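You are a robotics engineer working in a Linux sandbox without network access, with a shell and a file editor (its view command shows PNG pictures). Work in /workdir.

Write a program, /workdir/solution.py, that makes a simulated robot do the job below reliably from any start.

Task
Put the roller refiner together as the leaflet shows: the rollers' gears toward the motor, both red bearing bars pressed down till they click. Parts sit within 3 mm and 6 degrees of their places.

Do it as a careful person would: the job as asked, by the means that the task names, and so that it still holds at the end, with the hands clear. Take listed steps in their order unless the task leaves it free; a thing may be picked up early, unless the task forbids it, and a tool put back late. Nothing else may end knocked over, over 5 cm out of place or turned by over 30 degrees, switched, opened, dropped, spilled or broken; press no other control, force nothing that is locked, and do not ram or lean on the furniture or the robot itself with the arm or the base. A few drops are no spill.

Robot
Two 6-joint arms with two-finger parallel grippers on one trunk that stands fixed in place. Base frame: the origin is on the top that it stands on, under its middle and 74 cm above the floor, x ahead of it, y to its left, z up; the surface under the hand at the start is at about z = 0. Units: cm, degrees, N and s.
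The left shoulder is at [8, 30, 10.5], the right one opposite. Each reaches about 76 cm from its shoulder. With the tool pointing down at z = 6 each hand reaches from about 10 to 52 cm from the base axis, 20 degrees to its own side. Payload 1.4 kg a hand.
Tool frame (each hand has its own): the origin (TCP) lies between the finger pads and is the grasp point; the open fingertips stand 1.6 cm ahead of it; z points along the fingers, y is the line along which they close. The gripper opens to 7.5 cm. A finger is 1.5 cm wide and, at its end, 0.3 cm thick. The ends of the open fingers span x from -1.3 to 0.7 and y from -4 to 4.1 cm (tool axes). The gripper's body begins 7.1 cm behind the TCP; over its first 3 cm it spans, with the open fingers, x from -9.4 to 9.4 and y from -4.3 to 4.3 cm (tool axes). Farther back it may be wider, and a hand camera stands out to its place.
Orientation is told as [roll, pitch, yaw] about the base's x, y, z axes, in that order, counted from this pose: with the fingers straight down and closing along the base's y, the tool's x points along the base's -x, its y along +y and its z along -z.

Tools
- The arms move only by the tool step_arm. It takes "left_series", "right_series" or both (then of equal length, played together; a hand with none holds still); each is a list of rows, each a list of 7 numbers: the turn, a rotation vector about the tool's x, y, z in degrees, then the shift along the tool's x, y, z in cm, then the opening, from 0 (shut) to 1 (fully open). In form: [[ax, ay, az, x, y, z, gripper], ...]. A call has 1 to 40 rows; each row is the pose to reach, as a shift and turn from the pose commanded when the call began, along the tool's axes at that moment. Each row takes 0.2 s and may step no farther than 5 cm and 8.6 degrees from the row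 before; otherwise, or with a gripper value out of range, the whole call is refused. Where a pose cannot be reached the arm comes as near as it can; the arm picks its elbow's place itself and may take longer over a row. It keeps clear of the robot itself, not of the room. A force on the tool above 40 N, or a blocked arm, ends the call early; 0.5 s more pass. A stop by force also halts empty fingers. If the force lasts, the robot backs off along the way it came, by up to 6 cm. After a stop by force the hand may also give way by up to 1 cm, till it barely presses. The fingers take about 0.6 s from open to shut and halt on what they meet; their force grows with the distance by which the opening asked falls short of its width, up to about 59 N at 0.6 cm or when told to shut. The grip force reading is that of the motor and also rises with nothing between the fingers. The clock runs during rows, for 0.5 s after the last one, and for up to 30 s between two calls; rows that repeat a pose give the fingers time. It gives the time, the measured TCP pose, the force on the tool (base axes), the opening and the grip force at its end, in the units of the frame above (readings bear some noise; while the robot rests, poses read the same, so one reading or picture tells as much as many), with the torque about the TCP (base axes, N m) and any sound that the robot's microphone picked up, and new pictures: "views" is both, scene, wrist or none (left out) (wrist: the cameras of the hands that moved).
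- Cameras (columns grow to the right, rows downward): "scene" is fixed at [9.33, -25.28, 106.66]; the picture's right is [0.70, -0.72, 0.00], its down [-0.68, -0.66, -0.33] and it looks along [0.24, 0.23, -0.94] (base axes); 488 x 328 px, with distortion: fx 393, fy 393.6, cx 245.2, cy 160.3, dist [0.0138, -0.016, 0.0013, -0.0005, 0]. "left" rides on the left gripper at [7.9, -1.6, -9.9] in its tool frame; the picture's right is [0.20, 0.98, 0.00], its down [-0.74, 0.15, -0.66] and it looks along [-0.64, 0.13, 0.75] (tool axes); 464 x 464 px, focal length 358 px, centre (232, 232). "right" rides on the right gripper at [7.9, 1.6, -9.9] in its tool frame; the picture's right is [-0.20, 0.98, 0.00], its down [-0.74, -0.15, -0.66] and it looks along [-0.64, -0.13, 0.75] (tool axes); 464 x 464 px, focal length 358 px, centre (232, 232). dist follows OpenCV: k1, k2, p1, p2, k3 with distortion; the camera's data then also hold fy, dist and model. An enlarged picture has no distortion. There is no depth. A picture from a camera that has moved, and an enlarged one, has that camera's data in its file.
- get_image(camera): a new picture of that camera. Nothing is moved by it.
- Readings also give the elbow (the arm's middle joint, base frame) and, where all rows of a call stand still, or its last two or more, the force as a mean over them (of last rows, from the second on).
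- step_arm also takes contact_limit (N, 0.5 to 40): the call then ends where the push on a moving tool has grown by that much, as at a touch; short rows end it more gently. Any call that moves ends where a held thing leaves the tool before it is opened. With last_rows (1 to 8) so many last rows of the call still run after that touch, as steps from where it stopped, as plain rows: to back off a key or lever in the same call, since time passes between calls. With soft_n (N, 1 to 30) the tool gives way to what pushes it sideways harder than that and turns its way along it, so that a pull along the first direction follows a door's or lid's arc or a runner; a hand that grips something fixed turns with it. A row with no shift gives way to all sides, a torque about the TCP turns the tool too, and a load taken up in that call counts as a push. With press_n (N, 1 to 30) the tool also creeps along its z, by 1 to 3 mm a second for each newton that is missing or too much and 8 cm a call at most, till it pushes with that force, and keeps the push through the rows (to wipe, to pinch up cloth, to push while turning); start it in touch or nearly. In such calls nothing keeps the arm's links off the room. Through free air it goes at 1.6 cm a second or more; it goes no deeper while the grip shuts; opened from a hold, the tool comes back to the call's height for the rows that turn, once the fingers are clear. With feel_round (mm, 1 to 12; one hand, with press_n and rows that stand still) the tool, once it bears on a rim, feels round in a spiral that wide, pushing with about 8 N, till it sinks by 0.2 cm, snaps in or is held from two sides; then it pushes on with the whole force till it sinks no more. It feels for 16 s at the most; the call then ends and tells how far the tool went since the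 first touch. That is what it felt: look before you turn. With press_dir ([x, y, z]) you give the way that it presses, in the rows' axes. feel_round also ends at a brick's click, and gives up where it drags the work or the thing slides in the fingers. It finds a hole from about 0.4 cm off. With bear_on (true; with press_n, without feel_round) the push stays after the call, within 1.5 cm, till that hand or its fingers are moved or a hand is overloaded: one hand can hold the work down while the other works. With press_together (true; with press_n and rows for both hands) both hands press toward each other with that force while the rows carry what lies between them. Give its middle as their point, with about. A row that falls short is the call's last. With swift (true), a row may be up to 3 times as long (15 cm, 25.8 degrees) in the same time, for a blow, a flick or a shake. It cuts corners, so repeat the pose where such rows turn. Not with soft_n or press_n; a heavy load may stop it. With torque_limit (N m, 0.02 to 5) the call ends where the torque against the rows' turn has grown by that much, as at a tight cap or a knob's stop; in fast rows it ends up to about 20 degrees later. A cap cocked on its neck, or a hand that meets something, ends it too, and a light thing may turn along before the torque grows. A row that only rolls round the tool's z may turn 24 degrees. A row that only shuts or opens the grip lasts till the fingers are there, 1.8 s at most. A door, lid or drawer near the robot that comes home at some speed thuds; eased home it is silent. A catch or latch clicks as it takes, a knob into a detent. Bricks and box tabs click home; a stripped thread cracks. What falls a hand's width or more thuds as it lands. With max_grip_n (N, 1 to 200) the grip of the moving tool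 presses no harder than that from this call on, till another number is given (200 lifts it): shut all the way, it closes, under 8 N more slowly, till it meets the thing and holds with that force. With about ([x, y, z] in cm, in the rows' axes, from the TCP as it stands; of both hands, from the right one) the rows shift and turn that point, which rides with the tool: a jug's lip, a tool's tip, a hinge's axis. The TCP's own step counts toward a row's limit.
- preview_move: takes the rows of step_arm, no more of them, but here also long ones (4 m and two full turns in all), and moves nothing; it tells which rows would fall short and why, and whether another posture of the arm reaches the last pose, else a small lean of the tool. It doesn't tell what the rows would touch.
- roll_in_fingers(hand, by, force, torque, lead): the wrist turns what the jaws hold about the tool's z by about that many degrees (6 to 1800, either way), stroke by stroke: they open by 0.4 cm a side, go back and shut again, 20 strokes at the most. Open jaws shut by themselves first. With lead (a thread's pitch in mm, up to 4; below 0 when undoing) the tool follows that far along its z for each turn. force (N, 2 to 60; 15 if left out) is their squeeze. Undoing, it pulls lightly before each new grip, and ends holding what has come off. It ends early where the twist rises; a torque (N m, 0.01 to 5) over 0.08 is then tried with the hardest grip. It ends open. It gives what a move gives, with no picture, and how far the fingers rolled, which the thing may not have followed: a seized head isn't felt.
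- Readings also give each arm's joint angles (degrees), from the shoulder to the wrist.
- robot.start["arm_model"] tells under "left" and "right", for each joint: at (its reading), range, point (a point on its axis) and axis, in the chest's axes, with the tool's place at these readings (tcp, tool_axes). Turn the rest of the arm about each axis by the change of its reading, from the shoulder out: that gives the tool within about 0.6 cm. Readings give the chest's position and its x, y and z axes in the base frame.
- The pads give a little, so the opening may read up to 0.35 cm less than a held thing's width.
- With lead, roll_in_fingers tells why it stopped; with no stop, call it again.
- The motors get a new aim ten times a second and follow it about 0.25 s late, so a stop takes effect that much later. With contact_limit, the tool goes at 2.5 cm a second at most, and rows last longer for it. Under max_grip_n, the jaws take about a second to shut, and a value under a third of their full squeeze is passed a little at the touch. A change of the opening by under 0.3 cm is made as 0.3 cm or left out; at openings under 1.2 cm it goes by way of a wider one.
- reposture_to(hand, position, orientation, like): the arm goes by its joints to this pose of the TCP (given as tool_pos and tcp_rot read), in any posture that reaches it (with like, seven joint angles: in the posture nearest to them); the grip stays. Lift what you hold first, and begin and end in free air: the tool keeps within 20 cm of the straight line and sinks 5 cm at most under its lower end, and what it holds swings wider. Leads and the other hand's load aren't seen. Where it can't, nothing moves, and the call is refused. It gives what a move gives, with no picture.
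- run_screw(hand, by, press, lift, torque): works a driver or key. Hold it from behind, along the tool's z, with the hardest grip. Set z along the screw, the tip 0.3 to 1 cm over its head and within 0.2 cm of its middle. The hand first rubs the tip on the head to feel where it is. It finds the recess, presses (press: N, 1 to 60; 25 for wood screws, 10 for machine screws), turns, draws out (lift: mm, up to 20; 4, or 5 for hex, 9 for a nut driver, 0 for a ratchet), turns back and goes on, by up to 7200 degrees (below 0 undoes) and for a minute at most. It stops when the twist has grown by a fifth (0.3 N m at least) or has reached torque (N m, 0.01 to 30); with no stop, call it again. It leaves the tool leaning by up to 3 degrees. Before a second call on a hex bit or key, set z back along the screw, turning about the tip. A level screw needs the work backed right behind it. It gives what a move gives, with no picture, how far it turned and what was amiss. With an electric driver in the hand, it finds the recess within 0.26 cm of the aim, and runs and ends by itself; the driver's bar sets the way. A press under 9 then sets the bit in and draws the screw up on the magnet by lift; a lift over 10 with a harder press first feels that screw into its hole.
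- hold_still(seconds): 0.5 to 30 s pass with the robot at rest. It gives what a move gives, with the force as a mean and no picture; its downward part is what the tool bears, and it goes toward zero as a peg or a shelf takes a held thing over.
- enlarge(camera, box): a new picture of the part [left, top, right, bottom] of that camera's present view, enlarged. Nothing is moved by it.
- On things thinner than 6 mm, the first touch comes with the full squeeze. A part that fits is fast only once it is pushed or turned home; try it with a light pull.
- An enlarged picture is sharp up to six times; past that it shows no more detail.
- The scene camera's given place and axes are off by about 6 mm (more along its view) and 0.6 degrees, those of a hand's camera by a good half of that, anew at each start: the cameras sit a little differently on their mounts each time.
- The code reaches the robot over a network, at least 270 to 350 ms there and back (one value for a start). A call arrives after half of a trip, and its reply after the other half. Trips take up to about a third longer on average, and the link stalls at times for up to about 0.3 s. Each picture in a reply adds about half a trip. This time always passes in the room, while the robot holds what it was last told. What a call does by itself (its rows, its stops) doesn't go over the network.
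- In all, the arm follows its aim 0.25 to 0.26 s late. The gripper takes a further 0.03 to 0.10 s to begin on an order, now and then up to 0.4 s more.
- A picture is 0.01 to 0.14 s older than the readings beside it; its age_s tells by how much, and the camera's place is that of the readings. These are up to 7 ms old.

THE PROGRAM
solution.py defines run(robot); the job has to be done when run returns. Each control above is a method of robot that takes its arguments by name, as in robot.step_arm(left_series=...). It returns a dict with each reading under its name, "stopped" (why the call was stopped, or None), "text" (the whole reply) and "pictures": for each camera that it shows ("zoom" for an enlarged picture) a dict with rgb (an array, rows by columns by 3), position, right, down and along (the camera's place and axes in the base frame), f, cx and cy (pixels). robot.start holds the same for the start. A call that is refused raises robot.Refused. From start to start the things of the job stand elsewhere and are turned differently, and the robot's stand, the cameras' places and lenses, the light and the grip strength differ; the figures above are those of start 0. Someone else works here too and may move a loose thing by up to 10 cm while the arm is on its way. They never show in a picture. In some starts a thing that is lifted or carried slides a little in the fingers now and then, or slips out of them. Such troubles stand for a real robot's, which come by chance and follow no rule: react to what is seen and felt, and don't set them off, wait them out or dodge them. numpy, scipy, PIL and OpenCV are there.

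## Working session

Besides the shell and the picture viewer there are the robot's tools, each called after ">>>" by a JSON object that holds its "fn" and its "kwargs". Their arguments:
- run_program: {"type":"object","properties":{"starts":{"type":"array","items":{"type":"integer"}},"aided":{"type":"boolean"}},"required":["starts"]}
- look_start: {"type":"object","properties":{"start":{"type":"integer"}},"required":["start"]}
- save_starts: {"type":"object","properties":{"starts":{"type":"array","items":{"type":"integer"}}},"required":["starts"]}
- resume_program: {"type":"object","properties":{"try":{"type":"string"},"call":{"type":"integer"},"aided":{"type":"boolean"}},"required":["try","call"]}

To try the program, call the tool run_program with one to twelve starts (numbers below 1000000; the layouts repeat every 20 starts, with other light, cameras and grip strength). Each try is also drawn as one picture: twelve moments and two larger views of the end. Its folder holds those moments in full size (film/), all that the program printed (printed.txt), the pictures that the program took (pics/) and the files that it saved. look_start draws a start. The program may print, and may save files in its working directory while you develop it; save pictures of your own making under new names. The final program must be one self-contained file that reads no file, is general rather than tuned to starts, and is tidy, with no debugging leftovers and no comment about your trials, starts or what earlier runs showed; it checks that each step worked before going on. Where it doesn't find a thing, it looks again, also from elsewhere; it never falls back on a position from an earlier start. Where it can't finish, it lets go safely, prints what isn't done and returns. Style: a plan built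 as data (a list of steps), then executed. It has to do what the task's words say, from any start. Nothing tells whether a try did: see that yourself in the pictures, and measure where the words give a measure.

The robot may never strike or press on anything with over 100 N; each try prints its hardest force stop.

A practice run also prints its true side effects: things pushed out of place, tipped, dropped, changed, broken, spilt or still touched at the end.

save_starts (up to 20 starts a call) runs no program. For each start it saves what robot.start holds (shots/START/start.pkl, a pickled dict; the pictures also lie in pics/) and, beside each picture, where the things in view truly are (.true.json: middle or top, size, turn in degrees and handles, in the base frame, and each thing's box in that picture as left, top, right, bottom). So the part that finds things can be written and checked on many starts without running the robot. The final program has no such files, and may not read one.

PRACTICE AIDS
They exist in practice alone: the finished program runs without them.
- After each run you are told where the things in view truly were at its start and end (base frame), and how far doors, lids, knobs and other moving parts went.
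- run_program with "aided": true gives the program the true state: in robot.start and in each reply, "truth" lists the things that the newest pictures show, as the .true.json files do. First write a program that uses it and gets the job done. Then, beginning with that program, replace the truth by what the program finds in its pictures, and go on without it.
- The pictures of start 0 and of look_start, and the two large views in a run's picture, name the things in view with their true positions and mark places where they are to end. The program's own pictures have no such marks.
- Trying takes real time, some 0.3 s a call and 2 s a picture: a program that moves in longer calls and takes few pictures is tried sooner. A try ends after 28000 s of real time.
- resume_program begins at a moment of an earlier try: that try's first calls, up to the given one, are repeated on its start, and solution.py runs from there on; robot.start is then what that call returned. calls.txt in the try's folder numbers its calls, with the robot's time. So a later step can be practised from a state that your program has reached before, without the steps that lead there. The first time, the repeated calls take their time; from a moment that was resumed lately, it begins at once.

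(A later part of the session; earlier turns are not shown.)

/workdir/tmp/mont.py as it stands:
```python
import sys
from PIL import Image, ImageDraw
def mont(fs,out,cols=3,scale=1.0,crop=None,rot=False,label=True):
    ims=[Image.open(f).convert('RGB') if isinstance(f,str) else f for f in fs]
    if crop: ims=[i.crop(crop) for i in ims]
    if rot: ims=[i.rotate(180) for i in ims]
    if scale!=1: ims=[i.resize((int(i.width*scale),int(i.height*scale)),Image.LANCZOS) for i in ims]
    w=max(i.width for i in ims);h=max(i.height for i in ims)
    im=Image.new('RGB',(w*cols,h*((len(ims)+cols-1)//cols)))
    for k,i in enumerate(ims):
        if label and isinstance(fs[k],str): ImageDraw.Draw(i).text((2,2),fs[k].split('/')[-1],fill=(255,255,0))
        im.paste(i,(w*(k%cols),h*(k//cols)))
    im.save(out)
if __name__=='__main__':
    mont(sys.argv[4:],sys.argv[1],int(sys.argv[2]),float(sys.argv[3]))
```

View /workdir/tmp/m0.png

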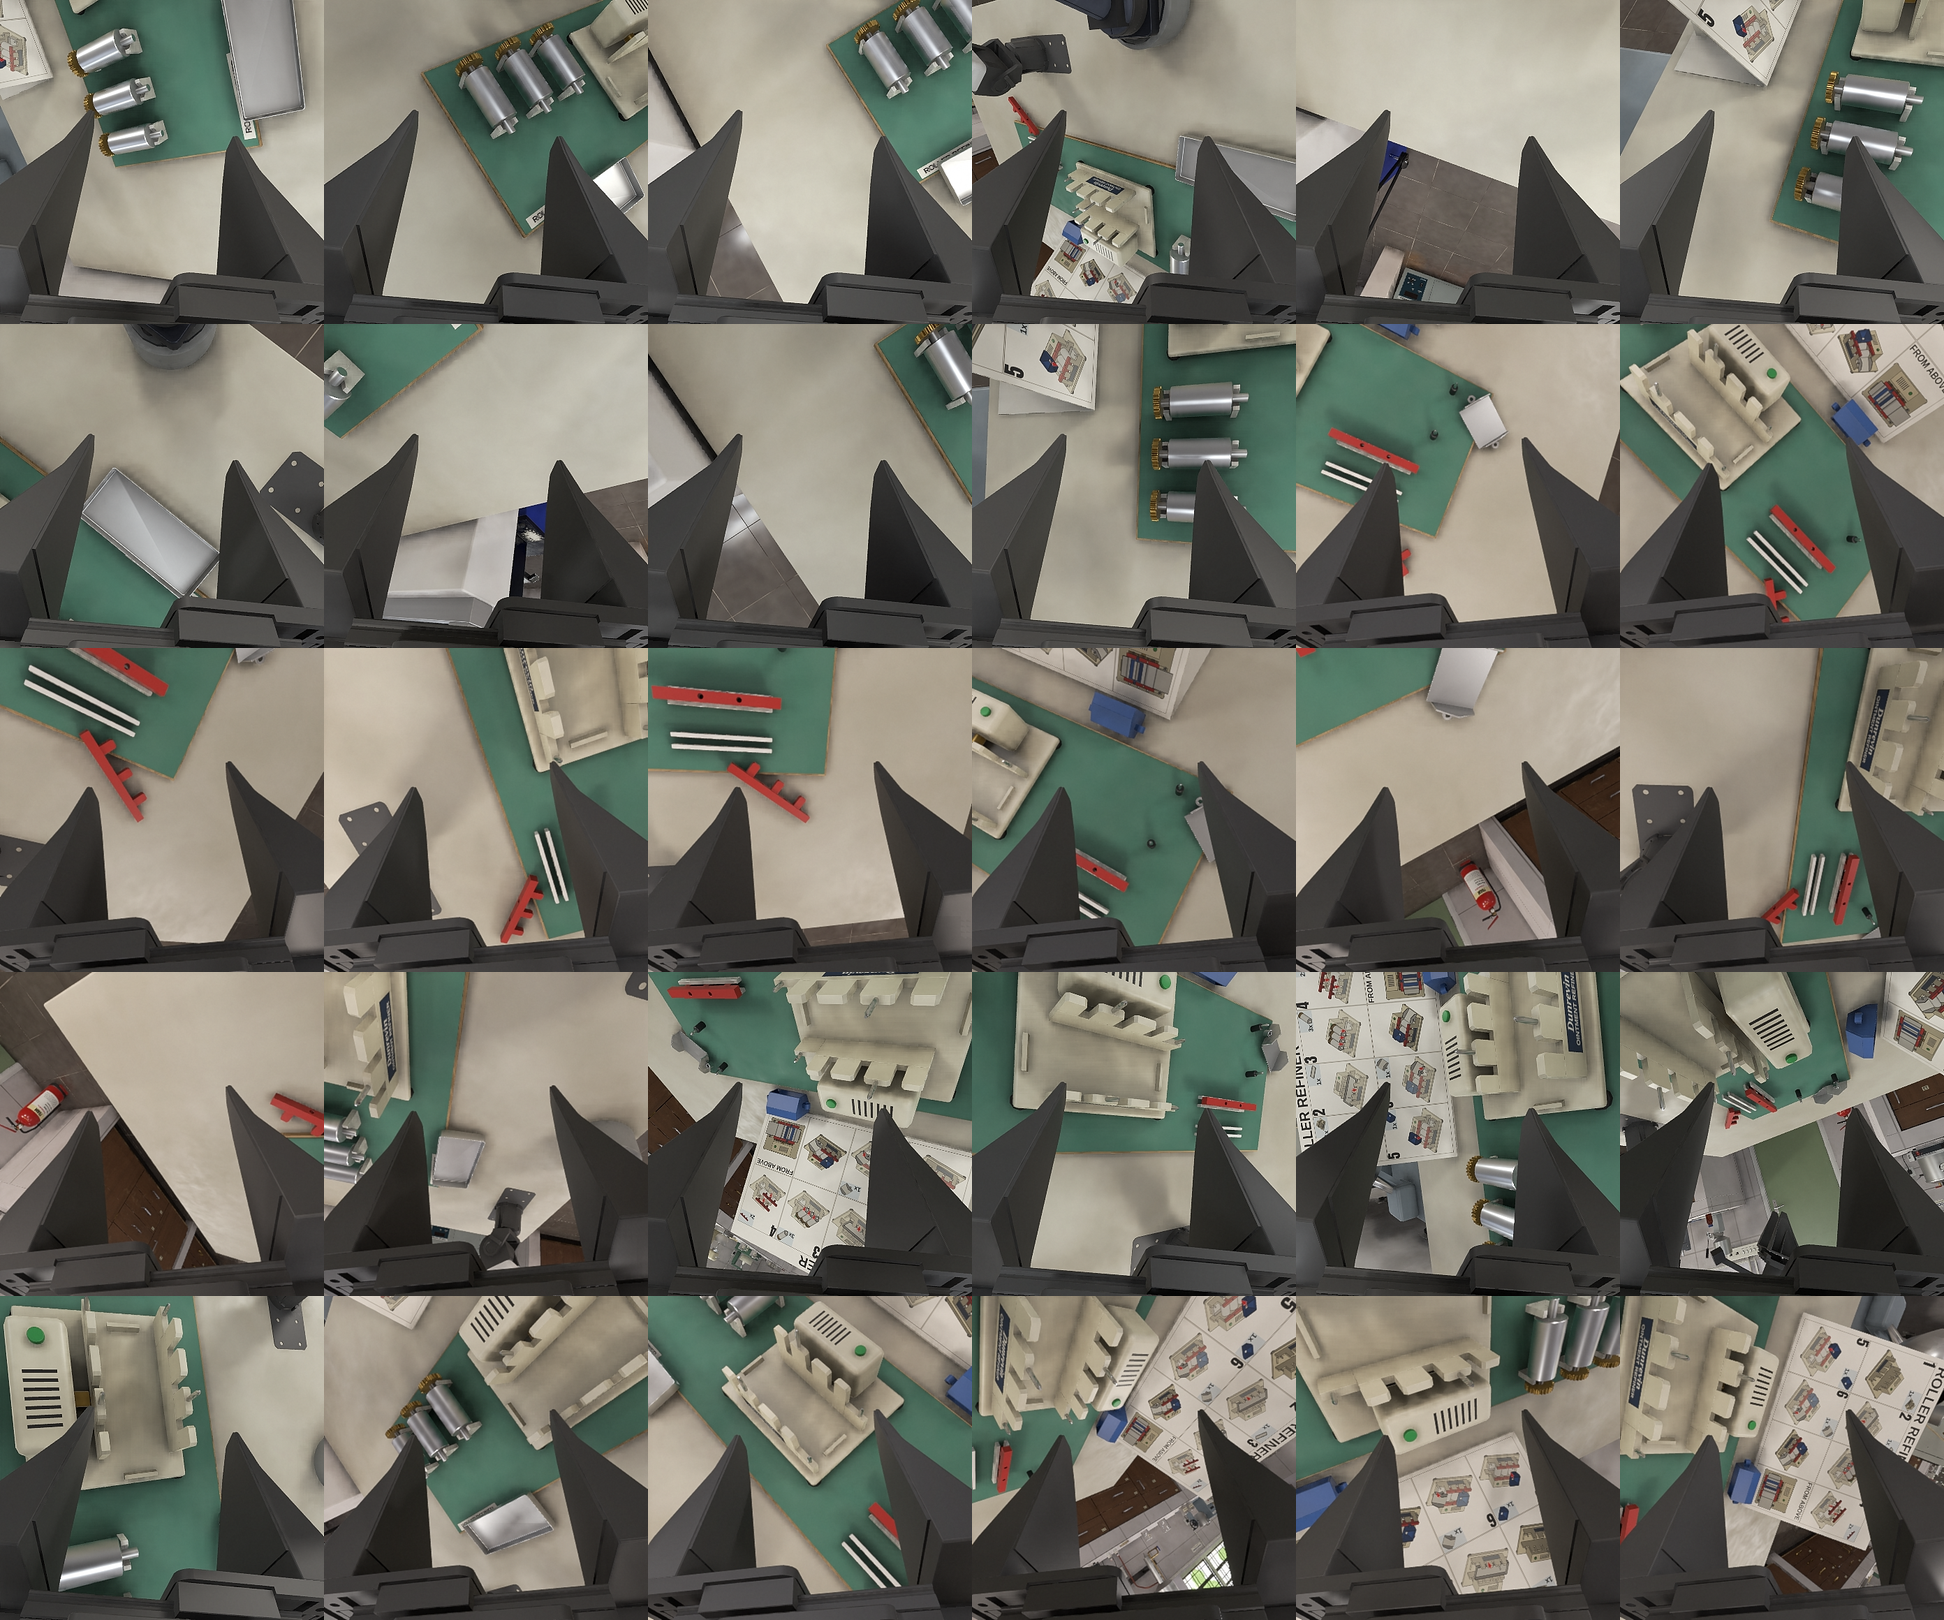

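```bash
cd /workdir; python3 - <<'E'
import sys,pickle;sys.path[:0]=['/workdir/tmp']
from mont import *
import numpy as np
ims=[]
for s in range(20):
    st=pickle.load(open(f'shots/{s}/start.pkl','rb'));p=st['pictures']['scene'];ims.append(Image.fromarray(p['rgb']));print(s,np.round(p['position']),p['rgb'].shape,round(p['f']),np.round(p['along'],2))
mont(ims,'tmp/m0.png',4,1)
E
```

```text
0 [  9. -25. 107.] (328, 488, 3) 393 [ 0.24  0.23 -0.94]
1 [-15. -98. 111.] (328, 488, 3) 446 [ 0.33  0.61 -0.72]
2 [-23.  38.  90.] (328, 488, 3) 403 [ 0.49 -0.45 -0.75]
3 [ -1. 120. 126.] (328, 488, 3) 446 [ 0.18 -0.73 -0.66]
4 [ 6. 62. 75.] (328, 488, 3) 354 [ 0.22 -0.66 -0.71]
5 [ -80. -138.  154.] (328, 488, 3) 446 [ 0.52  0.59 -0.62]
6 [ -88. -221.  154.] (328, 488, 3) 446 [ 0.4   0.77 -0.5 ]
7 [-34. -89. 158.] (328, 488, 3) 446 [ 0.37  0.47 -0.8 ]
8 [-27. -98. 143.] (328, 488, 3) 446 [ 0.33  0.57 -0.75]
9 [ -7. -12. 105.] (328, 488, 3) 446 [ 0.39  0.06 -0.92]
10 [ -3.  80. 109.] (328, 488, 3) 446 [ 0.24 -0.64 -0.73]
11 [  9.  19. 107.] (328, 488, 3) 313 [ 0.15 -0.2  -0.97]
12 [-13. 104. 135.] (328, 488, 3) 446 [ 0.25 -0.63 -0.74]
13 [ -8. -68. 122.] (328, 488, 3) 446 [ 0.27  0.5  -0.83]
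14 [-32.  38.  82.] (328, 488, 3) 439 [ 0.59 -0.47 -0.66]
15 [ -94. -207.  159.] (328, 488, 3) 446 [ 0.41  0.74 -0.53]
16 [-15.  32.  97.] (328, 488, 3) 424 [ 0.39 -0.39 -0.83]
17 [-11. -66.  82.] (328, 488, 3) 420 [ 0.45  0.6  -0.66]
18 [-1. 55. 87.] (328, 488, 3) 349 [ 0.25 -0.53 -0.81]
19 [ -31. -102.   98.] (328, 488, 3) 446 [ 0.51  0.62 -0.6 ]
```

View /workdir/tmp/m0.png

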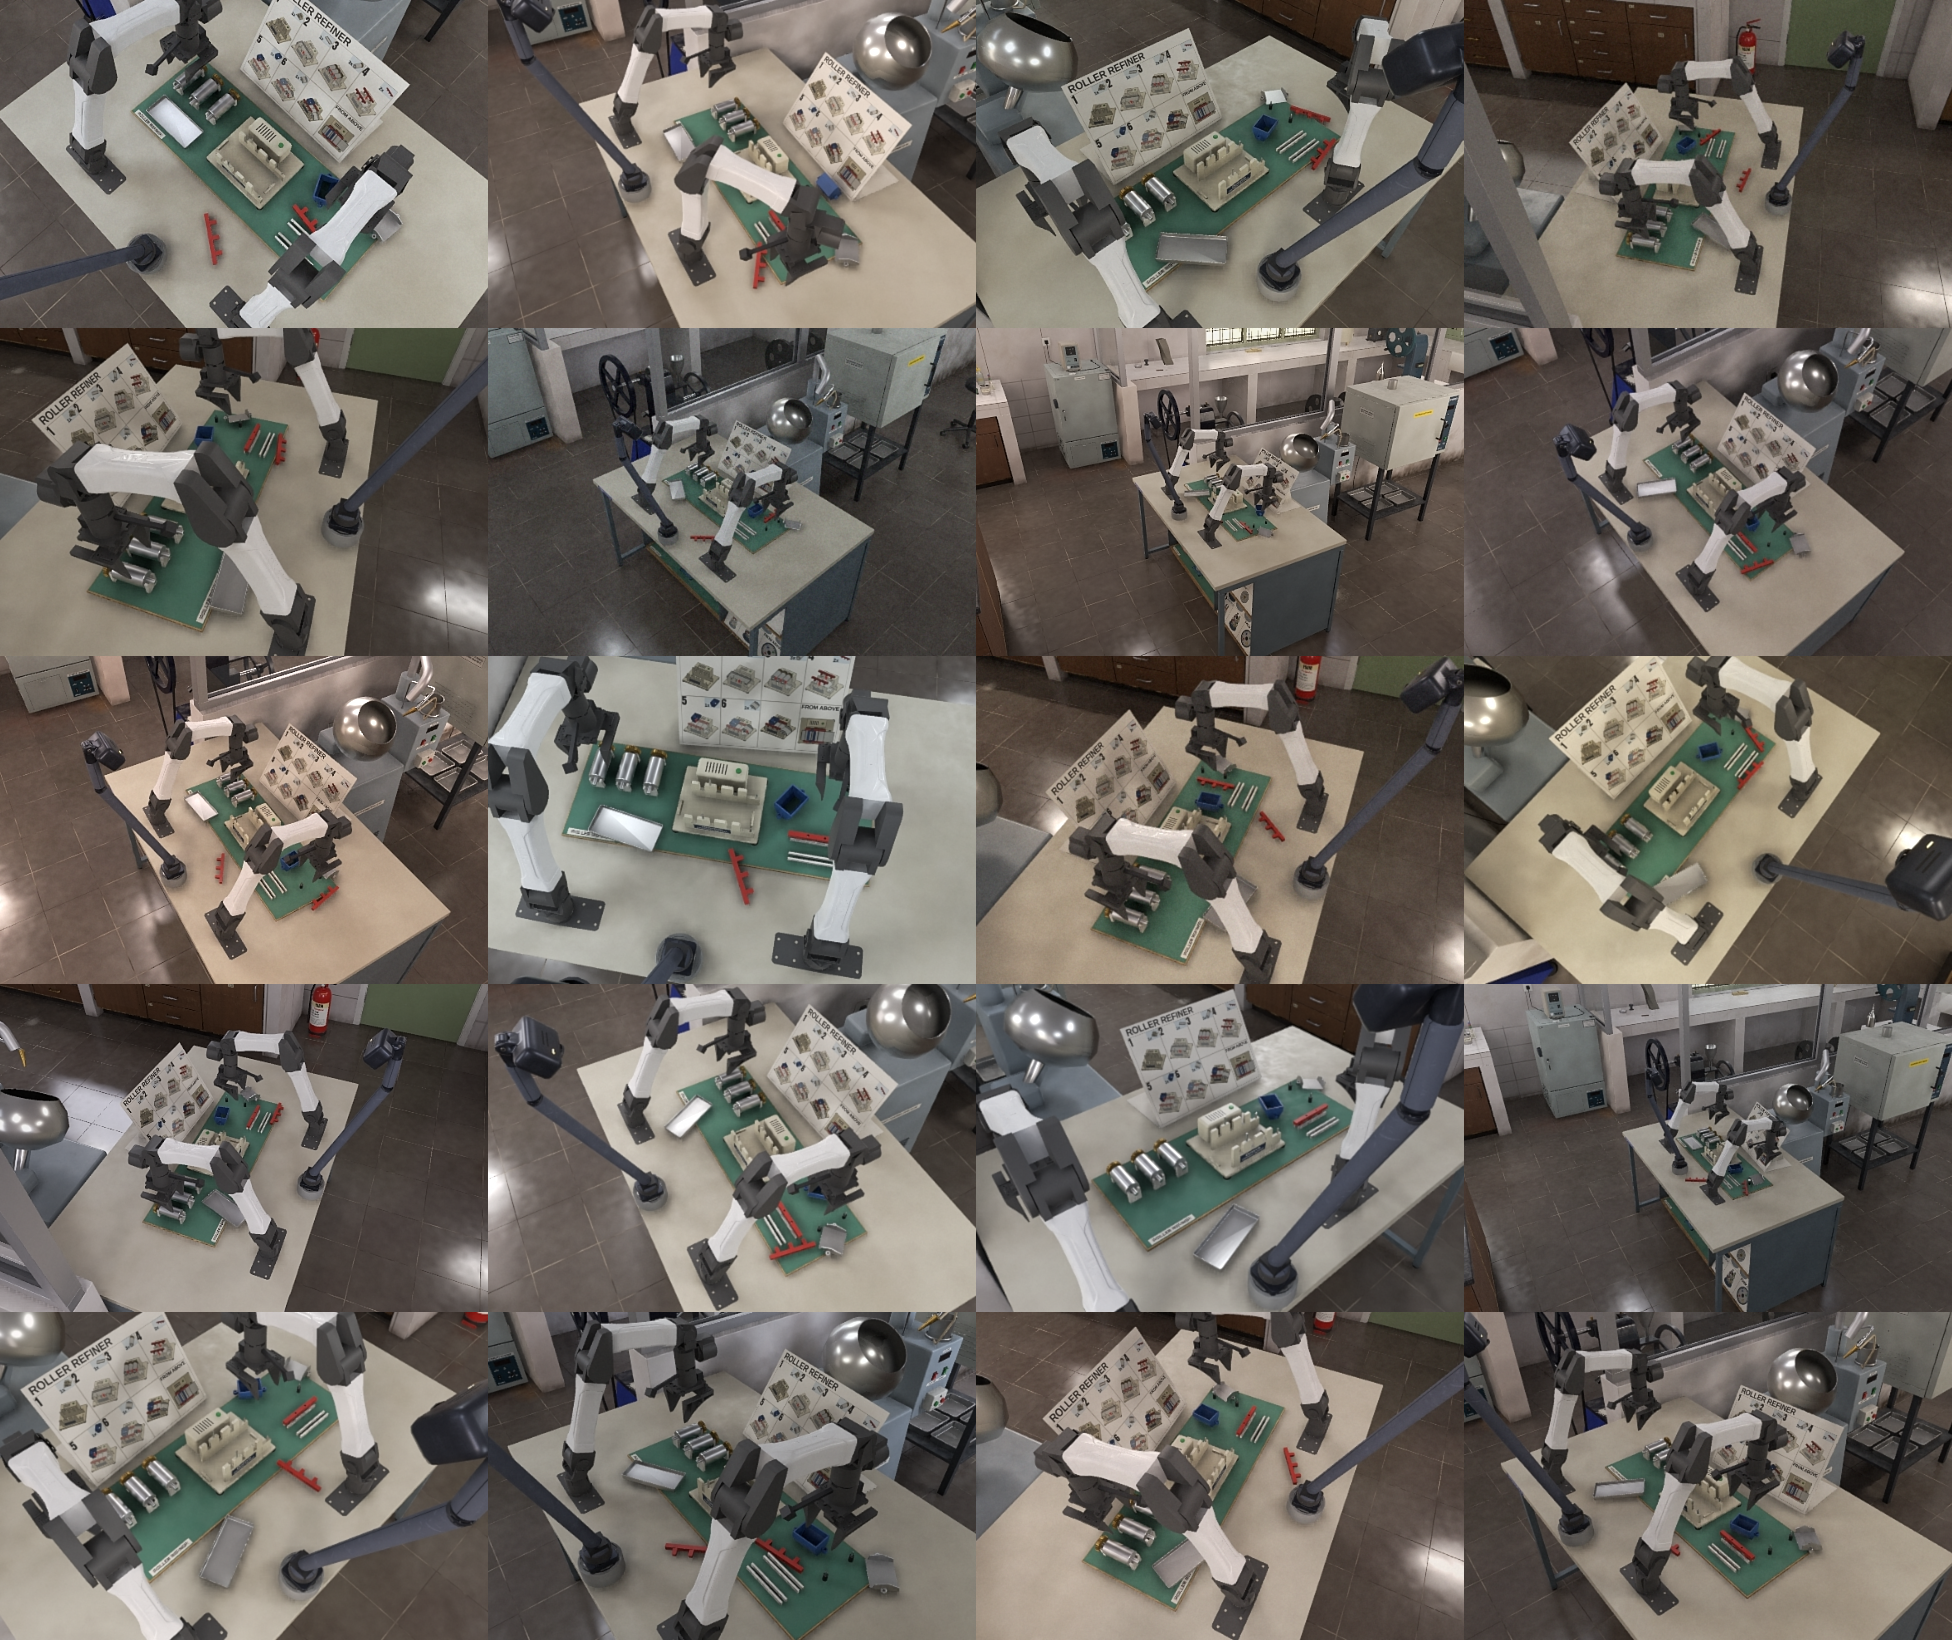

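>>> {"fn": "run_program", "kwargs": {"starts": [2,3,4,5,6,7,8,9,10], "aided": true}}

```text
start 2: the program ran to its end; ended at 196 s after 72 calls; force stops 0; side effects: none; picture: runs/012_start2/film.png
truly, at the start (base frame, cm): drip pan middle [19.3, 10.0, 1.7], turned -136.0 degrees; refiner roller middle [37.6, 6.0, 4.0], turned -90.0 degrees; refiner roller middle [37.6, 13.0, 4.0], turned -90.0 degrees; refiner roller middle [37.6, 20.0, 4.0], turned -90.0 degrees; feed hopper middle [36.1, -33.5, 3.0], turned 16.0 degrees; take-off chute middle [46.1, -48.7, 1.6], turned -31.0 degrees; bearing bar middle [31.6, -50.2, 1.6], turned 27.0 degrees; bearing bar middle [18.5, -39.8, 1.5], turned -78.0 degrees; roller refiner middle [33.1, -12.1, 6.2], turned -90.0 degrees; refiner leaflet middle [60.3, -7.8, 13.3], turned -89.0 degrees; roller kit board middle [32.5, -12.5, 2.2], turned -90.0 degrees
truly, at the end (base frame, cm): drip pan middle [19.3, 10.0, 1.7], turned -136.0 degrees; refiner roller middle [37.6, 6.0, 4.0], turned -90.0 degrees; refiner roller middle [37.6, 13.0, 4.0], turned -90.0 degrees; refiner roller middle [37.6, 20.0, 4.0], turned -90.0 degrees; feed hopper middle [36.1, -33.5, 3.0], turned 16.0 degrees; take-off chute middle [46.1, -48.7, 1.6], turned -31.0 degrees; bearing bar middle [31.6, -50.2, 1.6], turned 27.0 degrees; bearing bar middle [18.5, -39.8, 1.5], turned -78.0 degrees; roller refiner middle [33.1, -12.1, 6.2], turned -90.0 degrees; roller kit board middle [32.5, -12.5, 2.2], turned -90.0 degrees
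calls 73 pics 32 real 130 cpu 2

start 3: the program ran to its end; ended at 198 s after 73 calls; force stops 0; side effects: none; picture: runs/012_start3/film.png
truly, at the start (base frame, cm): drip pan middle [20.2, 18.4, 1.5], turned -25.0 degrees; refiner roller middle [42.6, 16.0, 4.0], turned -90.0 degrees; refiner roller middle [42.6, 23.0, 4.0], turned -90.0 degrees; refiner roller middle [42.6, 30.0, 4.0], turned -90.0 degrees; feed hopper middle [42.3, -23.6, 3.0], turned -26.0 degrees; take-off chute middle [46.2, -37.6, 2.6], turned -75.0 degrees; bearing bar middle [34.7, -34.2, 1.5], turned -117.0 degrees; bearing bar middle [15.2, -10.9, 0.6], turned -97.0 degrees; roller refiner middle [38.1, -2.1, 6.2], turned -90.0 degrees; roller kit board middle [37.5, -2.5, 2.2], turned -90.0 degrees; refiner leaflet middle [66.7, -9.5, 13.3], turned -97.0 degrees
truly, at the end (base frame, cm): drip pan middle [20.2, 18.4, 1.5], turned -25.0 degrees; refiner roller middle [42.6, 16.0, 4.0], turned -90.0 degrees; refiner roller middle [42.6, 23.0, 4.0], turned -90.0 degrees; refiner roller middle [42.6, 30.0, 4.0], turned -90.0 degrees; feed hopper middle [42.3, -23.6, 3.0], turned -26.0 degrees; take-off chute middle [46.2, -37.6, 2.6], turned -75.0 degrees; bearing bar middle [34.7, -34.2, 1.5], turned -117.0 degrees; bearing bar middle [15.2, -10.9, 0.6], turned -97.0 degrees
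calls 74 pics 31 real 135 cpu 2

start 4: the program ran to its end; ended at 194 s after 72 calls; force stops 0; side effects: none; picture: runs/012_start4/film.png
truly, at the start (base frame, cm): drip pan middle [21.5, 21.8, 1.4], turned 98.0 degrees; refiner roller middle [42.6, 16.0, 4.0], turned -90.0 degrees; refiner roller middle [42.6, 23.0, 4.0], turned -90.0 degrees; refiner roller middle [42.6, 30.0, 4.0], turned -90.0 degrees; feed hopper middle [47.0, -21.4, 3.0], turned 16.0 degrees; take-off chute middle [41.2, -36.6, 2.7], turned -56.0 degrees; bearing bar middle [32.5, -26.5, 2.4], turned -90.0 degrees; bearing bar middle [22.6, -26.0, 1.2], turned 101.0 degrees; roller refiner middle [38.1, -2.1, 6.2], turned -90.0 degrees; roller kit board middle [37.5, -2.5, 2.2], turned -90.0 degrees; refiner leaflet middle [68.0, -8.2, 13.3], turned -88.0 degrees
truly, at the end (base frame, cm): drip pan middle [21.5, 21.8, 1.4], turned 98.0 degrees; refiner roller middle [42.6, 16.0, 4.0], turned -90.0 degrees; refiner roller middle [42.6, 30.0, 4.0], turned -90.0 degrees; feed hopper middle [47.0, -21.4, 3.0], turned 16.0 degrees; take-off chute middle [41.2, -36.6, 2.7], turned -56.0 degrees; bearing bar middle [32.5, -26.5, 2.4], turned -90.0 degrees; bearing bar middle [22.6, -26.0, 1.2], turned 101.0 degrees
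calls 73 pics 31 real 136 cpu 2

start 5: the program ran to its end; ended at 171 s after 69 calls; force stops 0; side effects: none; picture: runs/012_start5/film.png
truly, at the start (base frame, cm): drip pan middle [24.5, 26.7, 1.7], turned -118.0 degrees; refiner roller middle [42.6, 21.0, 4.0], turned -90.0 degrees; refiner roller middle [42.6, 28.0, 4.0], turned -90.0 degrees; refiner roller middle [42.6, 35.0, 4.0], turned -90.0 degrees; feed hopper middle [43.5, -16.5, 3.0], turned -90.0 degrees; take-off chute middle [52.2, -34.0, 1.5], turned -137.0 degrees; bearing bar middle [48.9, -22.6, 1.5], turned 5.0 degrees; bearing bar middle [12.5, -12.4, 0.6], turned 136.0 degrees; roller refiner middle [38.1, 2.9, 6.2], turned -90.0 degrees; roller kit board middle [37.5, 2.5, 2.2], turned -90.0 degrees; refiner leaflet middle [66.3, 8.7, 13.3], turned -88.0 degrees; basket leaflet middle [29.4, -38.4, -21.7], turned -90.0 degrees
truly, at the end (base frame, cm): drip pan middle [24.5, 26.7, 1.7], turned -118.0 degrees; refiner roller middle [42.6, 21.0, 4.0], turned -90.0 degrees; refiner roller middle [42.6, 28.0, 4.0], turned -90.0 degrees; refiner roller middle [42.6, 35.0, 4.0], turned -90.0 degrees; feed hopper middle [43.5, -16.5, 3.0], turned -90.0 degrees; take-off chute middle [52.2, -34.0, 1.5], turned -137.0 degrees; bearing bar middle [48.9, -22.6, 1.5], turned 5.0 degrees; bearing bar middle [12.5, -12.4, 0.6], turned 136.0 degrees
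calls 70 pics 30 real 124 cpu 2

start 6: the program ran to its end; ended at 176 s after 69 calls; force stops 0; side effects: none; picture: runs/012_start6/film.png
truly, at the start (base frame, cm): drip pan middle [20.5, 17.7, 1.7], turned 158.0 degrees; refiner roller middle [37.6, 16.0, 4.0], turned -90.0 degrees; refiner roller middle [37.6, 23.0, 4.0], turned -90.0 degrees; refiner roller middle [37.6, 30.0, 4.0], turned -90.0 degrees; feed hopper middle [45.8, -21.8, 3.0], turned -29.0 degrees; take-off chute middle [37.3, -41.5, 1.5], turned 38.0 degrees; bearing bar middle [30.2, -32.2, 1.5], turned -90.0 degrees; roller refiner middle [33.1, -2.1, 6.2], turned -90.0 degrees; roller kit board middle [32.5, -2.5, 2.2], turned -90.0 degrees; refiner leaflet middle [64.4, -5.9, 13.3], turned -89.0 degrees; basket leaflet middle [24.4, -43.4, -21.7], turned -90.0 degrees
truly, at the end (base frame, cm): drip pan middle [20.5, 17.7, 1.7], turned 158.0 degrees; refiner roller middle [37.6, 16.0, 4.0], turned -90.0 degrees; refiner roller middle [37.6, 23.0, 4.0], turned -90.0 degrees; refiner roller middle [37.6, 30.0, 4.0], turned -90.0 degrees; feed hopper middle [45.8, -21.8, 3.0], turned -29.0 degrees; take-off chute middle [37.3, -41.5, 1.5], turned 38.0 degrees; bearing bar middle [30.2, -32.2, 1.5], turned -90.0 degrees
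calls 70 pics 30 real 110 cpu 2

start 7: the program ran to its end; ended at 187 s after 71 calls; force stops 0; side effects: none; picture: runs/012_start7/film.png
truly, at the start (base frame, cm): drip pan middle [19.5, 17.5, 1.4], turned -30.0 degrees; refiner roller middle [42.6, 16.0, 4.0], turned -90.0 degrees; refiner roller middle [42.6, 23.0, 4.0], turned -90.0 degrees; refiner roller middle [42.6, 30.0, 4.0], turned -90.0 degrees; feed hopper middle [39.8, -20.9, 3.0], turned -14.0 degrees; take-off chute middle [49.3, -40.9, 1.6], turned -25.0 degrees; bearing bar middle [32.5, -26.5, 2.4], turned -90.0 degrees; bearing bar middle [29.4, -37.1, 1.5], turned -17.0 degrees; roller refiner middle [38.1, -2.1, 6.2], turned -90.0 degrees; roller kit board middle [37.5, -2.5, 2.2], turned -90.0 degrees; refiner leaflet middle [65.3, -0.9, 13.3], turned -89.0 degrees
truly, at the end (base frame, cm): drip pan middle [19.5, 17.5, 1.4], turned -30.0 degrees; refiner roller middle [42.6, 16.0, 4.0], turned -90.0 degrees; refiner roller middle [42.6, 23.0, 4.0], turned -90.0 degrees; refiner roller middle [42.6, 30.0, 4.0], turned -90.0 degrees; feed hopper middle [39.8, -20.9, 3.0], turned -14.0 degrees; take-off chute middle [49.3, -40.9, 1.6], turned -25.0 degrees; bearing bar middle [32.5, -26.5, 2.4], turned -90.0 degrees; bearing bar middle [29.4, -37.1, 1.5], turned -17.0 degrees
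calls 72 pics 30 real 130 cpu 2

start 8: the program ran to its end; ended at 179 s after 68 calls; force stops 0; side effects: none; picture: runs/012_start8/film.png
truly, at the start (base frame, cm): drip pan middle [24.7, 26.8, 1.7], turned -85.0 degrees; refiner roller middle [42.6, 21.0, 4.0], turned -90.0 degrees; refiner roller middle [42.6, 28.0, 4.0], turned -90.0 degrees; refiner roller middle [42.6, 35.0, 4.0], turned -90.0 degrees; feed hopper middle [41.6, -18.1, 3.0], turned 95.0 degrees; take-off chute middle [52.7, -26.5, 1.4], turned -175.0 degrees; bearing bar middle [43.9, -36.0, 1.3], turned 11.0 degrees; bearing bar middle [16.9, -5.4, 0.6], turned 58.0 degrees; roller refiner middle [38.1, 2.9, 6.2], turned -90.0 degrees; roller kit board middle [37.5, 2.5, 2.2], turned -90.0 degrees; refiner leaflet middle [67.0, 9.2, 13.3], turned -86.0 degrees
truly, at the end (base frame, cm): drip pan middle [24.7, 26.8, 1.7], turned -85.0 degrees; refiner roller middle [42.6, 21.0, 4.0], turned -90.0 degrees; refiner roller middle [42.6, 28.0, 4.0], turned -90.0 degrees; refiner roller middle [42.6, 35.0, 4.0], turned -90.0 degrees; take-off chute middle [52.7, -26.5, 1.4], turned -175.0 degrees; bearing bar middle [43.9, -36.0, 1.3], turned 11.0 degrees; bearing bar middle [16.9, -5.4, 0.6], turned 58.0 degrees
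calls 69 pics 30 real 120 cpu 1

start 9: the program ran to its end; ended at 195 s after 72 calls; force stops 0; side effects: none; picture: runs/012_start9/film.png
truly, at the start (base frame, cm): drip pan middle [27.5, 19.7, 1.7], turned -99.0 degrees; refiner roller middle [42.6, 16.0, 4.0], turned -90.0 degrees; refiner roller middle [42.6, 23.0, 4.0], turned -90.0 degrees; refiner roller middle [42.6, 30.0, 4.0], turned -90.0 degrees; feed hopper middle [40.6, -19.4, 3.0], turned 57.0 degrees; take-off chute middle [50.5, -39.0, 1.7], turned 93.0 degrees; bearing bar middle [32.5, -26.5, 2.4], turned -90.0 degrees; bearing bar middle [20.9, -10.5, 1.2], turned -153.0 degrees; roller refiner middle [38.1, -2.1, 6.2], turned -90.0 degrees; roller kit board middle [37.5, -2.5, 2.2], turned -90.0 degrees; refiner leaflet middle [65.6, -7.7, 13.3], turned -85.0 degrees
truly, at the end (base frame, cm): drip pan middle [27.5, 19.7, 1.7], turned -99.0 degrees; refiner roller middle [42.6, 16.0, 4.0], turned -90.0 degrees; refiner roller middle [42.6, 23.0, 4.0], turned -90.0 degrees; refiner roller middle [42.6, 30.0, 4.0], turned -90.0 degrees; feed hopper middle [40.6, -19.4, 3.0], turned 57.0 degrees; take-off chute middle [50.5, -39.0, 1.7], turned 93.0 degrees; bearing bar middle [32.5, -26.5, 2.4], turned -90.0 degrees; bearing bar middle [20.9, -10.5, 1.2], turned -153.0 degrees
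calls 73 pics 31 real 130 cpu 2

start 10: the program ran to its end; ended at 194 s after 72 calls; force stops 0; side effects: none; picture: runs/012_start10/film.png
truly, at the start (base frame, cm): drip pan middle [19.2, 14.6, 1.3], turned -103.0 degrees; refiner roller middle [42.6, 16.0, 4.0], turned -90.0 degrees; refiner roller middle [42.6, 23.0, 4.0], turned -90.0 degrees; refiner roller middle [42.6, 30.0, 4.0], turned -90.0 degrees; feed hopper middle [38.9, -17.8, 3.0], turned 96.0 degrees; take-off chute middle [42.3, -39.4, 1.7], turned -117.0 degrees; bearing bar middle [41.2, -28.3, 1.5], turned 2.0 degrees; bearing bar middle [17.4, -17.0, 0.6], turned -41.0 degrees; roller refiner middle [38.1, -2.1, 6.2], turned -90.0 degrees; roller kit board middle [37.5, -2.5, 2.2], turned -90.0 degrees; refiner leaflet middle [65.3, -5.2, 13.3], turned -92.0 degrees
truly, at the end (base frame, cm): drip pan middle [19.2, 14.6, 1.3], turned -103.0 degrees; refiner roller middle [42.6, 16.0, 4.0], turned -90.0 degrees; refiner roller middle [42.6, 23.0, 4.0], turned -90.0 degrees; refiner roller middle [42.6, 30.0, 4.0], turned -90.0 degrees; feed hopper middle [38.9, -17.8, 3.0], turned 96.0 degrees; take-off chute middle [42.3, -39.4, 1.7], turned -117.0 degrees; bearing bar middle [41.2, -28.3, 1.5], turned 2.0 degrees; bearing bar middle [17.4, -17.0, 0.6], turned -41.0 degrees
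calls 73 pics 31 real 136 cpu 2
```

>>> {"fn": "run_program", "kwargs": {"starts": [11,12,13,14,15,16,17,18,19], "aided": true}}

```text
start 11: the program ran to its end; ended at 201 s after 74 calls; force stops 0; side effects: none; picture: runs/013_start11/film.png
truly, at the start (base frame, cm): drip pan middle [19.8, 21.6, 1.4], turned 67.0 degrees; refiner roller middle [42.6, 16.0, 4.0], turned -90.0 degrees; refiner roller middle [42.6, 23.0, 4.0], turned -90.0 degrees; refiner roller middle [42.6, 30.0, 4.0], turned -90.0 degrees; feed hopper middle [40.6, -21.1, 3.0], turned 143.0 degrees; take-off chute middle [42.4, -41.6, 1.5], turned -72.0 degrees; bearing bar middle [31.9, -37.5, 1.5], turned 159.0 degrees; bearing bar middle [24.8, -24.0, 1.5], turned -95.0 degrees; roller refiner middle [38.1, -2.1, 6.2], turned -90.0 degrees; roller kit board middle [37.5, -2.5, 2.2], turned -90.0 degrees; refiner leaflet middle [65.7, -8.4, 13.3], turned -93.0 degrees
truly, at the end (base frame, cm): drip pan middle [19.8, 21.6, 1.4], turned 67.0 degrees; refiner roller middle [42.6, 16.0, 4.0], turned -90.0 degrees; refiner roller middle [42.6, 23.0, 4.0], turned -90.0 degrees; refiner roller middle [42.6, 30.0, 4.0], turned -90.0 degrees; feed hopper middle [40.6, -21.1, 3.0], turned 143.0 degrees; take-off chute middle [42.4, -41.6, 1.5], turned -72.0 degrees; bearing bar middle [31.9, -37.5, 1.5], turned 159.0 degrees; bearing bar middle [24.8, -24.0, 1.5], turned -95.0 degrees
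calls 75 pics 32 real 139 cpu 2

start 12: the program ran to its end; ended at 195 s after 70 calls; force stops 0; side effects: none; picture: runs/013_start12/film.png
truly, at the start (base frame, cm): drip pan middle [25.8, 20.4, 1.7], turned -19.0 degrees; refiner roller middle [42.6, 16.0, 4.0], turned -90.0 degrees; refiner roller middle [42.6, 23.0, 4.0], turned -90.0 degrees; refiner roller middle [42.6, 30.0, 4.0], turned -90.0 degrees; feed hopper middle [45.3, -22.2, 3.0], turned 10.0 degrees; take-off chute middle [39.3, -41.4, 1.5], turned 49.0 degrees; bearing bar middle [32.5, -26.5, 2.4], turned -90.0 degrees; bearing bar middle [23.8, -33.4, 1.5], turned 92.0 degrees; roller refiner middle [38.1, -2.1, 6.2], turned -90.0 degrees; roller kit board middle [37.5, -2.5, 2.2], turned -90.0 degrees; refiner leaflet middle [64.9, -12.8, 13.3], turned -94.0 degrees
truly, at the end (base frame, cm): drip pan middle [25.8, 20.4, 1.7], turned -19.0 degrees; refiner roller middle [42.6, 16.0, 4.0], turned -90.0 degrees; refiner roller middle [42.6, 23.0, 4.0], turned -90.0 degrees; refiner roller middle [42.6, 30.0, 4.0], turned -90.0 degrees; feed hopper middle [45.3, -22.2, 3.0], turned 10.0 degrees; take-off chute middle [39.3, -41.4, 1.5], turned 49.0 degrees; bearing bar middle [32.5, -26.5, 2.4], turned -90.0 degrees; bearing bar middle [23.8, -33.4, 1.5], turned 92.0 degrees
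calls 71 pics 30 real 122 cpu 2

start 13: the program ran to its end; ended at 185 s after 69 calls; force stops 0; side effects: none; picture: runs/013_start13/film.png
truly, at the start (base frame, cm): drip pan middle [22.6, 21.9, 1.6], turned 24.0 degrees; refiner roller middle [42.6, 16.0, 4.0], turned -90.0 degrees; refiner roller middle [42.6, 23.0, 4.0], turned -90.0 degrees; refiner roller middle [42.6, 30.0, 4.0], turned -90.0 degrees; feed hopper middle [45.8, -23.7, 3.0], turned 48.0 degrees; take-off chute middle [40.5, -37.9, 1.8], turned -46.0 degrees; bearing bar middle [32.5, -26.5, 2.4], turned -90.0 degrees; bearing bar middle [29.0, -34.5, 1.5], turned -10.0 degrees; roller refiner middle [38.1, -2.1, 6.2], turned -90.0 degrees; roller kit board middle [37.5, -2.5, 2.2], turned -90.0 degrees; refiner leaflet middle [67.6, 6.6, 13.3], turned -86.0 degrees
truly, at the end (base frame, cm): drip pan middle [22.6, 21.9, 1.6], turned 24.0 degrees; refiner roller middle [42.6, 16.0, 4.0], turned -90.0 degrees; refiner roller middle [42.6, 23.0, 4.0], turned -90.0 degrees; refiner roller middle [42.6, 30.0, 4.0], turned -90.0 degrees; feed hopper middle [45.8, -23.7, 3.0], turned 48.0 degrees; take-off chute middle [40.5, -37.9, 1.8], turned -46.0 degrees; bearing bar middle [29.0, -34.5, 1.5], turned -10.0 degrees
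calls 70 pics 30 real 128 cpu 2

start 14: the program ran to its end; ended at 188 s after 72 calls; force stops 0; side effects: none; picture: runs/013_start14/film.png
truly, at the start (base frame, cm): drip pan middle [15.2, -0.7, 0.8], turned -71.0 degrees; refiner roller middle [42.6, -4.0, 4.0], turned -90.0 degrees; refiner roller middle [42.6, 3.0, 4.0], turned -90.0 degrees; refiner roller middle [42.6, 10.0, 4.0], turned -90.0 degrees; feed hopper middle [43.0, -40.0, 3.0], turned -113.0 degrees; take-off chute middle [45.9, -61.0, 1.6], turned -33.0 degrees; bearing bar middle [32.5, -46.5, 2.4], turned -90.0 degrees; bearing bar middle [14.4, -43.9, 0.6], turned 112.0 degrees; roller kit board middle [37.5, -22.5, 2.2], turned -90.0 degrees; roller refiner middle [38.1, -22.1, 6.2], turned -90.0 degrees
truly, at the end (base frame, cm): drip pan middle [15.2, -0.7, 0.8], turned -71.0 degrees; refiner roller middle [42.6, -4.0, 4.0], turned -90.0 degrees; refiner roller middle [42.6, 3.0, 4.0], turned -90.0 degrees; refiner roller middle [42.6, 10.0, 4.0], turned -90.0 degrees; feed hopper middle [43.0, -40.0, 3.0], turned -113.0 degrees; take-off chute middle [45.9, -61.0, 1.6], turned -33.0 degrees; bearing bar middle [32.5, -46.5, 2.4], turned -90.0 degrees; bearing bar middle [14.4, -43.9, 0.6], turned 112.0 degrees; roller refiner middle [38.1, -22.1, 6.2], turned -90.0 degrees; roller kit board middle [37.5, -22.5, 2.2], turned -90.0 degrees
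calls 73 pics 31 real 122 cpu 2

start 15: the program ran to its end; ended at 180 s after 68 calls; force stops 0; side effects: none; picture: runs/013_start15/film.png
truly, at the start (base frame, cm): drip pan middle [20.3, 23.0, 1.7], turned -90.0 degrees; refiner roller middle [32.6, 16.0, 4.0], turned -90.0 degrees; refiner roller middle [32.6, 23.0, 4.0], turned -90.0 degrees; refiner roller middle [32.6, 30.0, 4.0], turned -90.0 degrees; feed hopper middle [28.4, -19.2, 3.0], turned -104.0 degrees; take-off chute middle [33.5, -33.8, 3.6], turned -90.0 degrees; bearing bar middle [24.4, -35.7, 1.5], turned 62.0 degrees; bearing bar middle [4.4, -13.8, 0.6], turned -32.0 degrees; refiner leaflet middle [56.5, -7.3, 13.3], turned -97.0 degrees; roller refiner middle [28.1, -2.1, 6.2], turned -90.0 degrees; roller kit board middle [27.5, -2.5, 2.2], turned -90.0 degrees
truly, at the end (base frame, cm): drip pan middle [20.3, 23.0, 1.7], turned -90.0 degrees; refiner roller middle [32.6, 16.0, 4.0], turned -90.0 degrees; refiner roller middle [32.6, 23.0, 4.0], turned -90.0 degrees; feed hopper middle [28.4, -19.2, 3.0], turned -104.0 degrees; take-off chute middle [33.5, -33.8, 3.6], turned -90.0 degrees; bearing bar middle [24.4, -35.7, 1.5], turned 62.0 degrees; bearing bar middle [4.4, -13.8, 0.6], turned -32.0 degrees
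calls 69 pics 30 real 127 cpu 2

start 16: the program ran to its end; ended at 196 s after 74 calls; force stops 0; side effects: none; picture: runs/013_start16/film.png
truly, at the start (base frame, cm): drip pan middle [16.6, 7.3, 0.8], turned -66.0 degrees; refiner roller middle [42.6, 6.0, 4.0], turned -90.0 degrees; refiner roller middle [42.6, 13.0, 4.0], turned -90.0 degrees; refiner roller middle [42.6, 20.0, 4.0], turned -90.0 degrees; feed hopper middle [48.6, -31.9, 3.0], turned 144.0 degrees; take-off chute middle [45.8, -49.9, 1.7], turned 103.0 degrees; bearing bar middle [32.5, -36.5, 2.4], turned -90.0 degrees; bearing bar middle [18.8, -21.5, 1.1], turned -172.0 degrees; roller refiner middle [38.1, -12.1, 6.2], turned -90.0 degrees; roller kit board middle [37.5, -12.5, 2.2], turned -90.0 degrees; refiner leaflet middle [65.1, -0.5, 13.3], turned -85.0 degrees
truly, at the end (base frame, cm): drip pan middle [16.6, 7.3, 0.8], turned -66.0 degrees; refiner roller middle [42.6, 6.0, 4.0], turned -90.0 degrees; refiner roller middle [42.6, 13.0, 4.0], turned -90.0 degrees; refiner roller middle [42.6, 20.0, 4.0], turned -90.0 degrees; feed hopper middle [48.6, -31.9, 3.0], turned 144.0 degrees; take-off chute middle [45.8, -49.9, 1.7], turned 103.0 degrees; bearing bar middle [32.5, -36.5, 2.4], turned -90.0 degrees; bearing bar middle [18.8, -21.5, 1.1], turned -172.0 degrees; roller refiner middle [38.1, -12.1, 6.2], turned -90.0 degrees; roller kit board middle [37.5, -12.5, 2.2], turned -90.0 degrees
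calls 75 pics 32 real 137 cpu 2

start 17: the program ran to its end; ended at 187 s after 69 calls; force stops 0; side effects: none; picture: runs/013_start17/film.png
truly, at the start (base frame, cm): drip pan middle [24.9, 20.6, 1.7], turned -58.0 degrees; refiner roller middle [42.6, 16.0, 4.0], turned -90.0 degrees; refiner roller middle [42.6, 23.0, 4.0], turned -90.0 degrees; refiner roller middle [42.6, 30.0, 4.0], turned -90.0 degrees; feed hopper middle [43.4, -24.2, 3.0], turned -173.0 degrees; take-off chute middle [50.4, -40.5, 1.7], turned -43.0 degrees; bearing bar middle [35.7, -22.2, 1.5], turned -78.0 degrees; bearing bar middle [18.9, -8.7, 1.0], turned 133.0 degrees; roller refiner middle [38.1, -2.1, 6.2], turned -90.0 degrees; roller kit board middle [37.5, -2.5, 2.2], turned -90.0 degrees; refiner leaflet middle [67.1, 1.4, 13.3], turned -95.0 degrees
truly, at the end (base frame, cm): drip pan middle [24.9, 20.6, 1.7], turned -58.0 degrees; refiner roller middle [42.6, 16.0, 4.0], turned -90.0 degrees; refiner roller middle [42.6, 23.0, 4.0], turned -90.0 degrees; refiner roller middle [42.6, 30.0, 4.0], turned -90.0 degrees; feed hopper middle [43.4, -24.2, 3.0], turned -173.0 degrees; take-off chute middle [50.4, -40.5, 1.7], turned -43.0 degrees; bearing bar middle [35.7, -22.2, 1.5], turned -78.0 degrees; bearing bar middle [18.9, -8.7, 1.0], turned 133.0 degrees
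calls 70 pics 30 real 129 cpu 2

start 18: the program ran to its end; ended at 189 s after 70 calls; force stops 0; side effects: none; picture: runs/013_start18/film.png
truly, at the start (base frame, cm): drip pan middle [22.3, 27.7, 1.7], turned -113.0 degrees; refiner roller middle [37.6, 21.0, 4.0], turned -90.0 degrees; refiner roller middle [37.6, 28.0, 4.0], turned -90.0 degrees; refiner roller middle [37.6, 35.0, 4.0], turned -90.0 degrees; feed hopper middle [40.5, -17.4, 3.0], turned 82.0 degrees; take-off chute middle [40.6, -32.4, 1.8], turned -110.0 degrees; bearing bar middle [27.5, -21.5, 2.4], turned -90.0 degrees; bearing bar middle [7.9, -12.7, 0.6], turned 123.0 degrees; roller refiner middle [33.1, 2.9, 6.2], turned -90.0 degrees; roller kit board middle [32.5, 2.5, 2.2], turned -90.0 degrees; refiner leaflet middle [59.2, -0.5, 13.3], turned -87.0 degrees
truly, at the end (base frame, cm): drip pan middle [22.3, 27.7, 1.7], turned -113.0 degrees; feed hopper middle [40.5, -17.4, 3.0], turned 82.0 degrees; take-off chute middle [40.6, -32.4, 1.8], turned -110.0 degrees; bearing bar middle [27.5, -21.5, 2.4], turned -90.0 degrees; bearing bar middle [7.9, -12.7, 0.6], turned 123.0 degrees
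calls 71 pics 31 real 125 cpu 2

start 19: the program crashed; ended at 40 s after 20 calls; force stops 0; side effects: none; picture: runs/013_start19/film.png
truly, at the start (base frame, cm): drip pan middle [20.5, 9.6, 1.5], turned -35.0 degrees; refiner roller middle [42.6, 13.0, 4.0], turned -90.0 degrees; refiner roller middle [42.6, 20.0, 4.0], turned -90.0 degrees; feed hopper middle [39.2, -32.5, 3.0], turned -164.0 degrees; take-off chute middle [51.2, -47.1, 1.7], turned -33.0 degrees; bearing bar middle [32.5, -36.5, 2.4], turned -90.0 degrees; bearing bar middle [18.8, -19.8, 0.6], turned -83.0 degrees; roller refiner middle [38.1, -12.1, 6.2], turned -90.0 degrees; roller kit board middle [37.5, -12.5, 2.2], turned -90.0 degrees; refiner leaflet middle [67.6, -16.8, 13.3], turned -84.0 degrees
truly, at the end (base frame, cm): drip pan middle [20.5, 9.6, 1.5], turned -35.0 degrees; refiner roller middle [42.6, 6.0, 4.0], turned -90.0 degrees; refiner roller middle [42.6, 13.0, 4.0], turned -90.0 degrees; refiner roller middle [42.6, 20.0, 4.0], turned -90.0 degrees; feed hopper middle [39.2, -32.5, 3.0], turned -164.0 degrees; take-off chute middle [51.2, -47.1, 1.7], turned -33.0 degrees; bearing bar middle [32.5, -36.5, 2.4], turned -90.0 degrees; bearing bar middle [18.8, -19.8, 0.6], turned -83.0 degrees; roller refiner middle [38.1, -12.1, 6.2], turned -90.0 degrees; roller kit board middle [37.5, -12.5, 2.2], turned -90.0 degrees; refiner leaflet middle [67.6, -16.8, 13.3], turned -84.0 degrees
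calls 21 pics 8 real 33 cpu 3
Traceback (most recent call last):
  File "solution.py", line 8, in run
    V=c.scan(m.work_area(),2)
  File "/workdir/dev/main.py", line 638, in scan
    self.travel(arm, postures[best])
    ~~~~~~~~~~~^^^^^^^^^^^^^^^^^^^^^
  File "/workdir/dev/main.py", line 585, in travel
    arm.sweep(self.route(arm, goal))
              ~~~~~~~~~~^^^^^^^^^^^
  File "/workdir/dev/main.py", line 582, in route
    raise Setback(f"the {arm.name} arm finds no free way")
main.Setback: the left arm finds no free way
```

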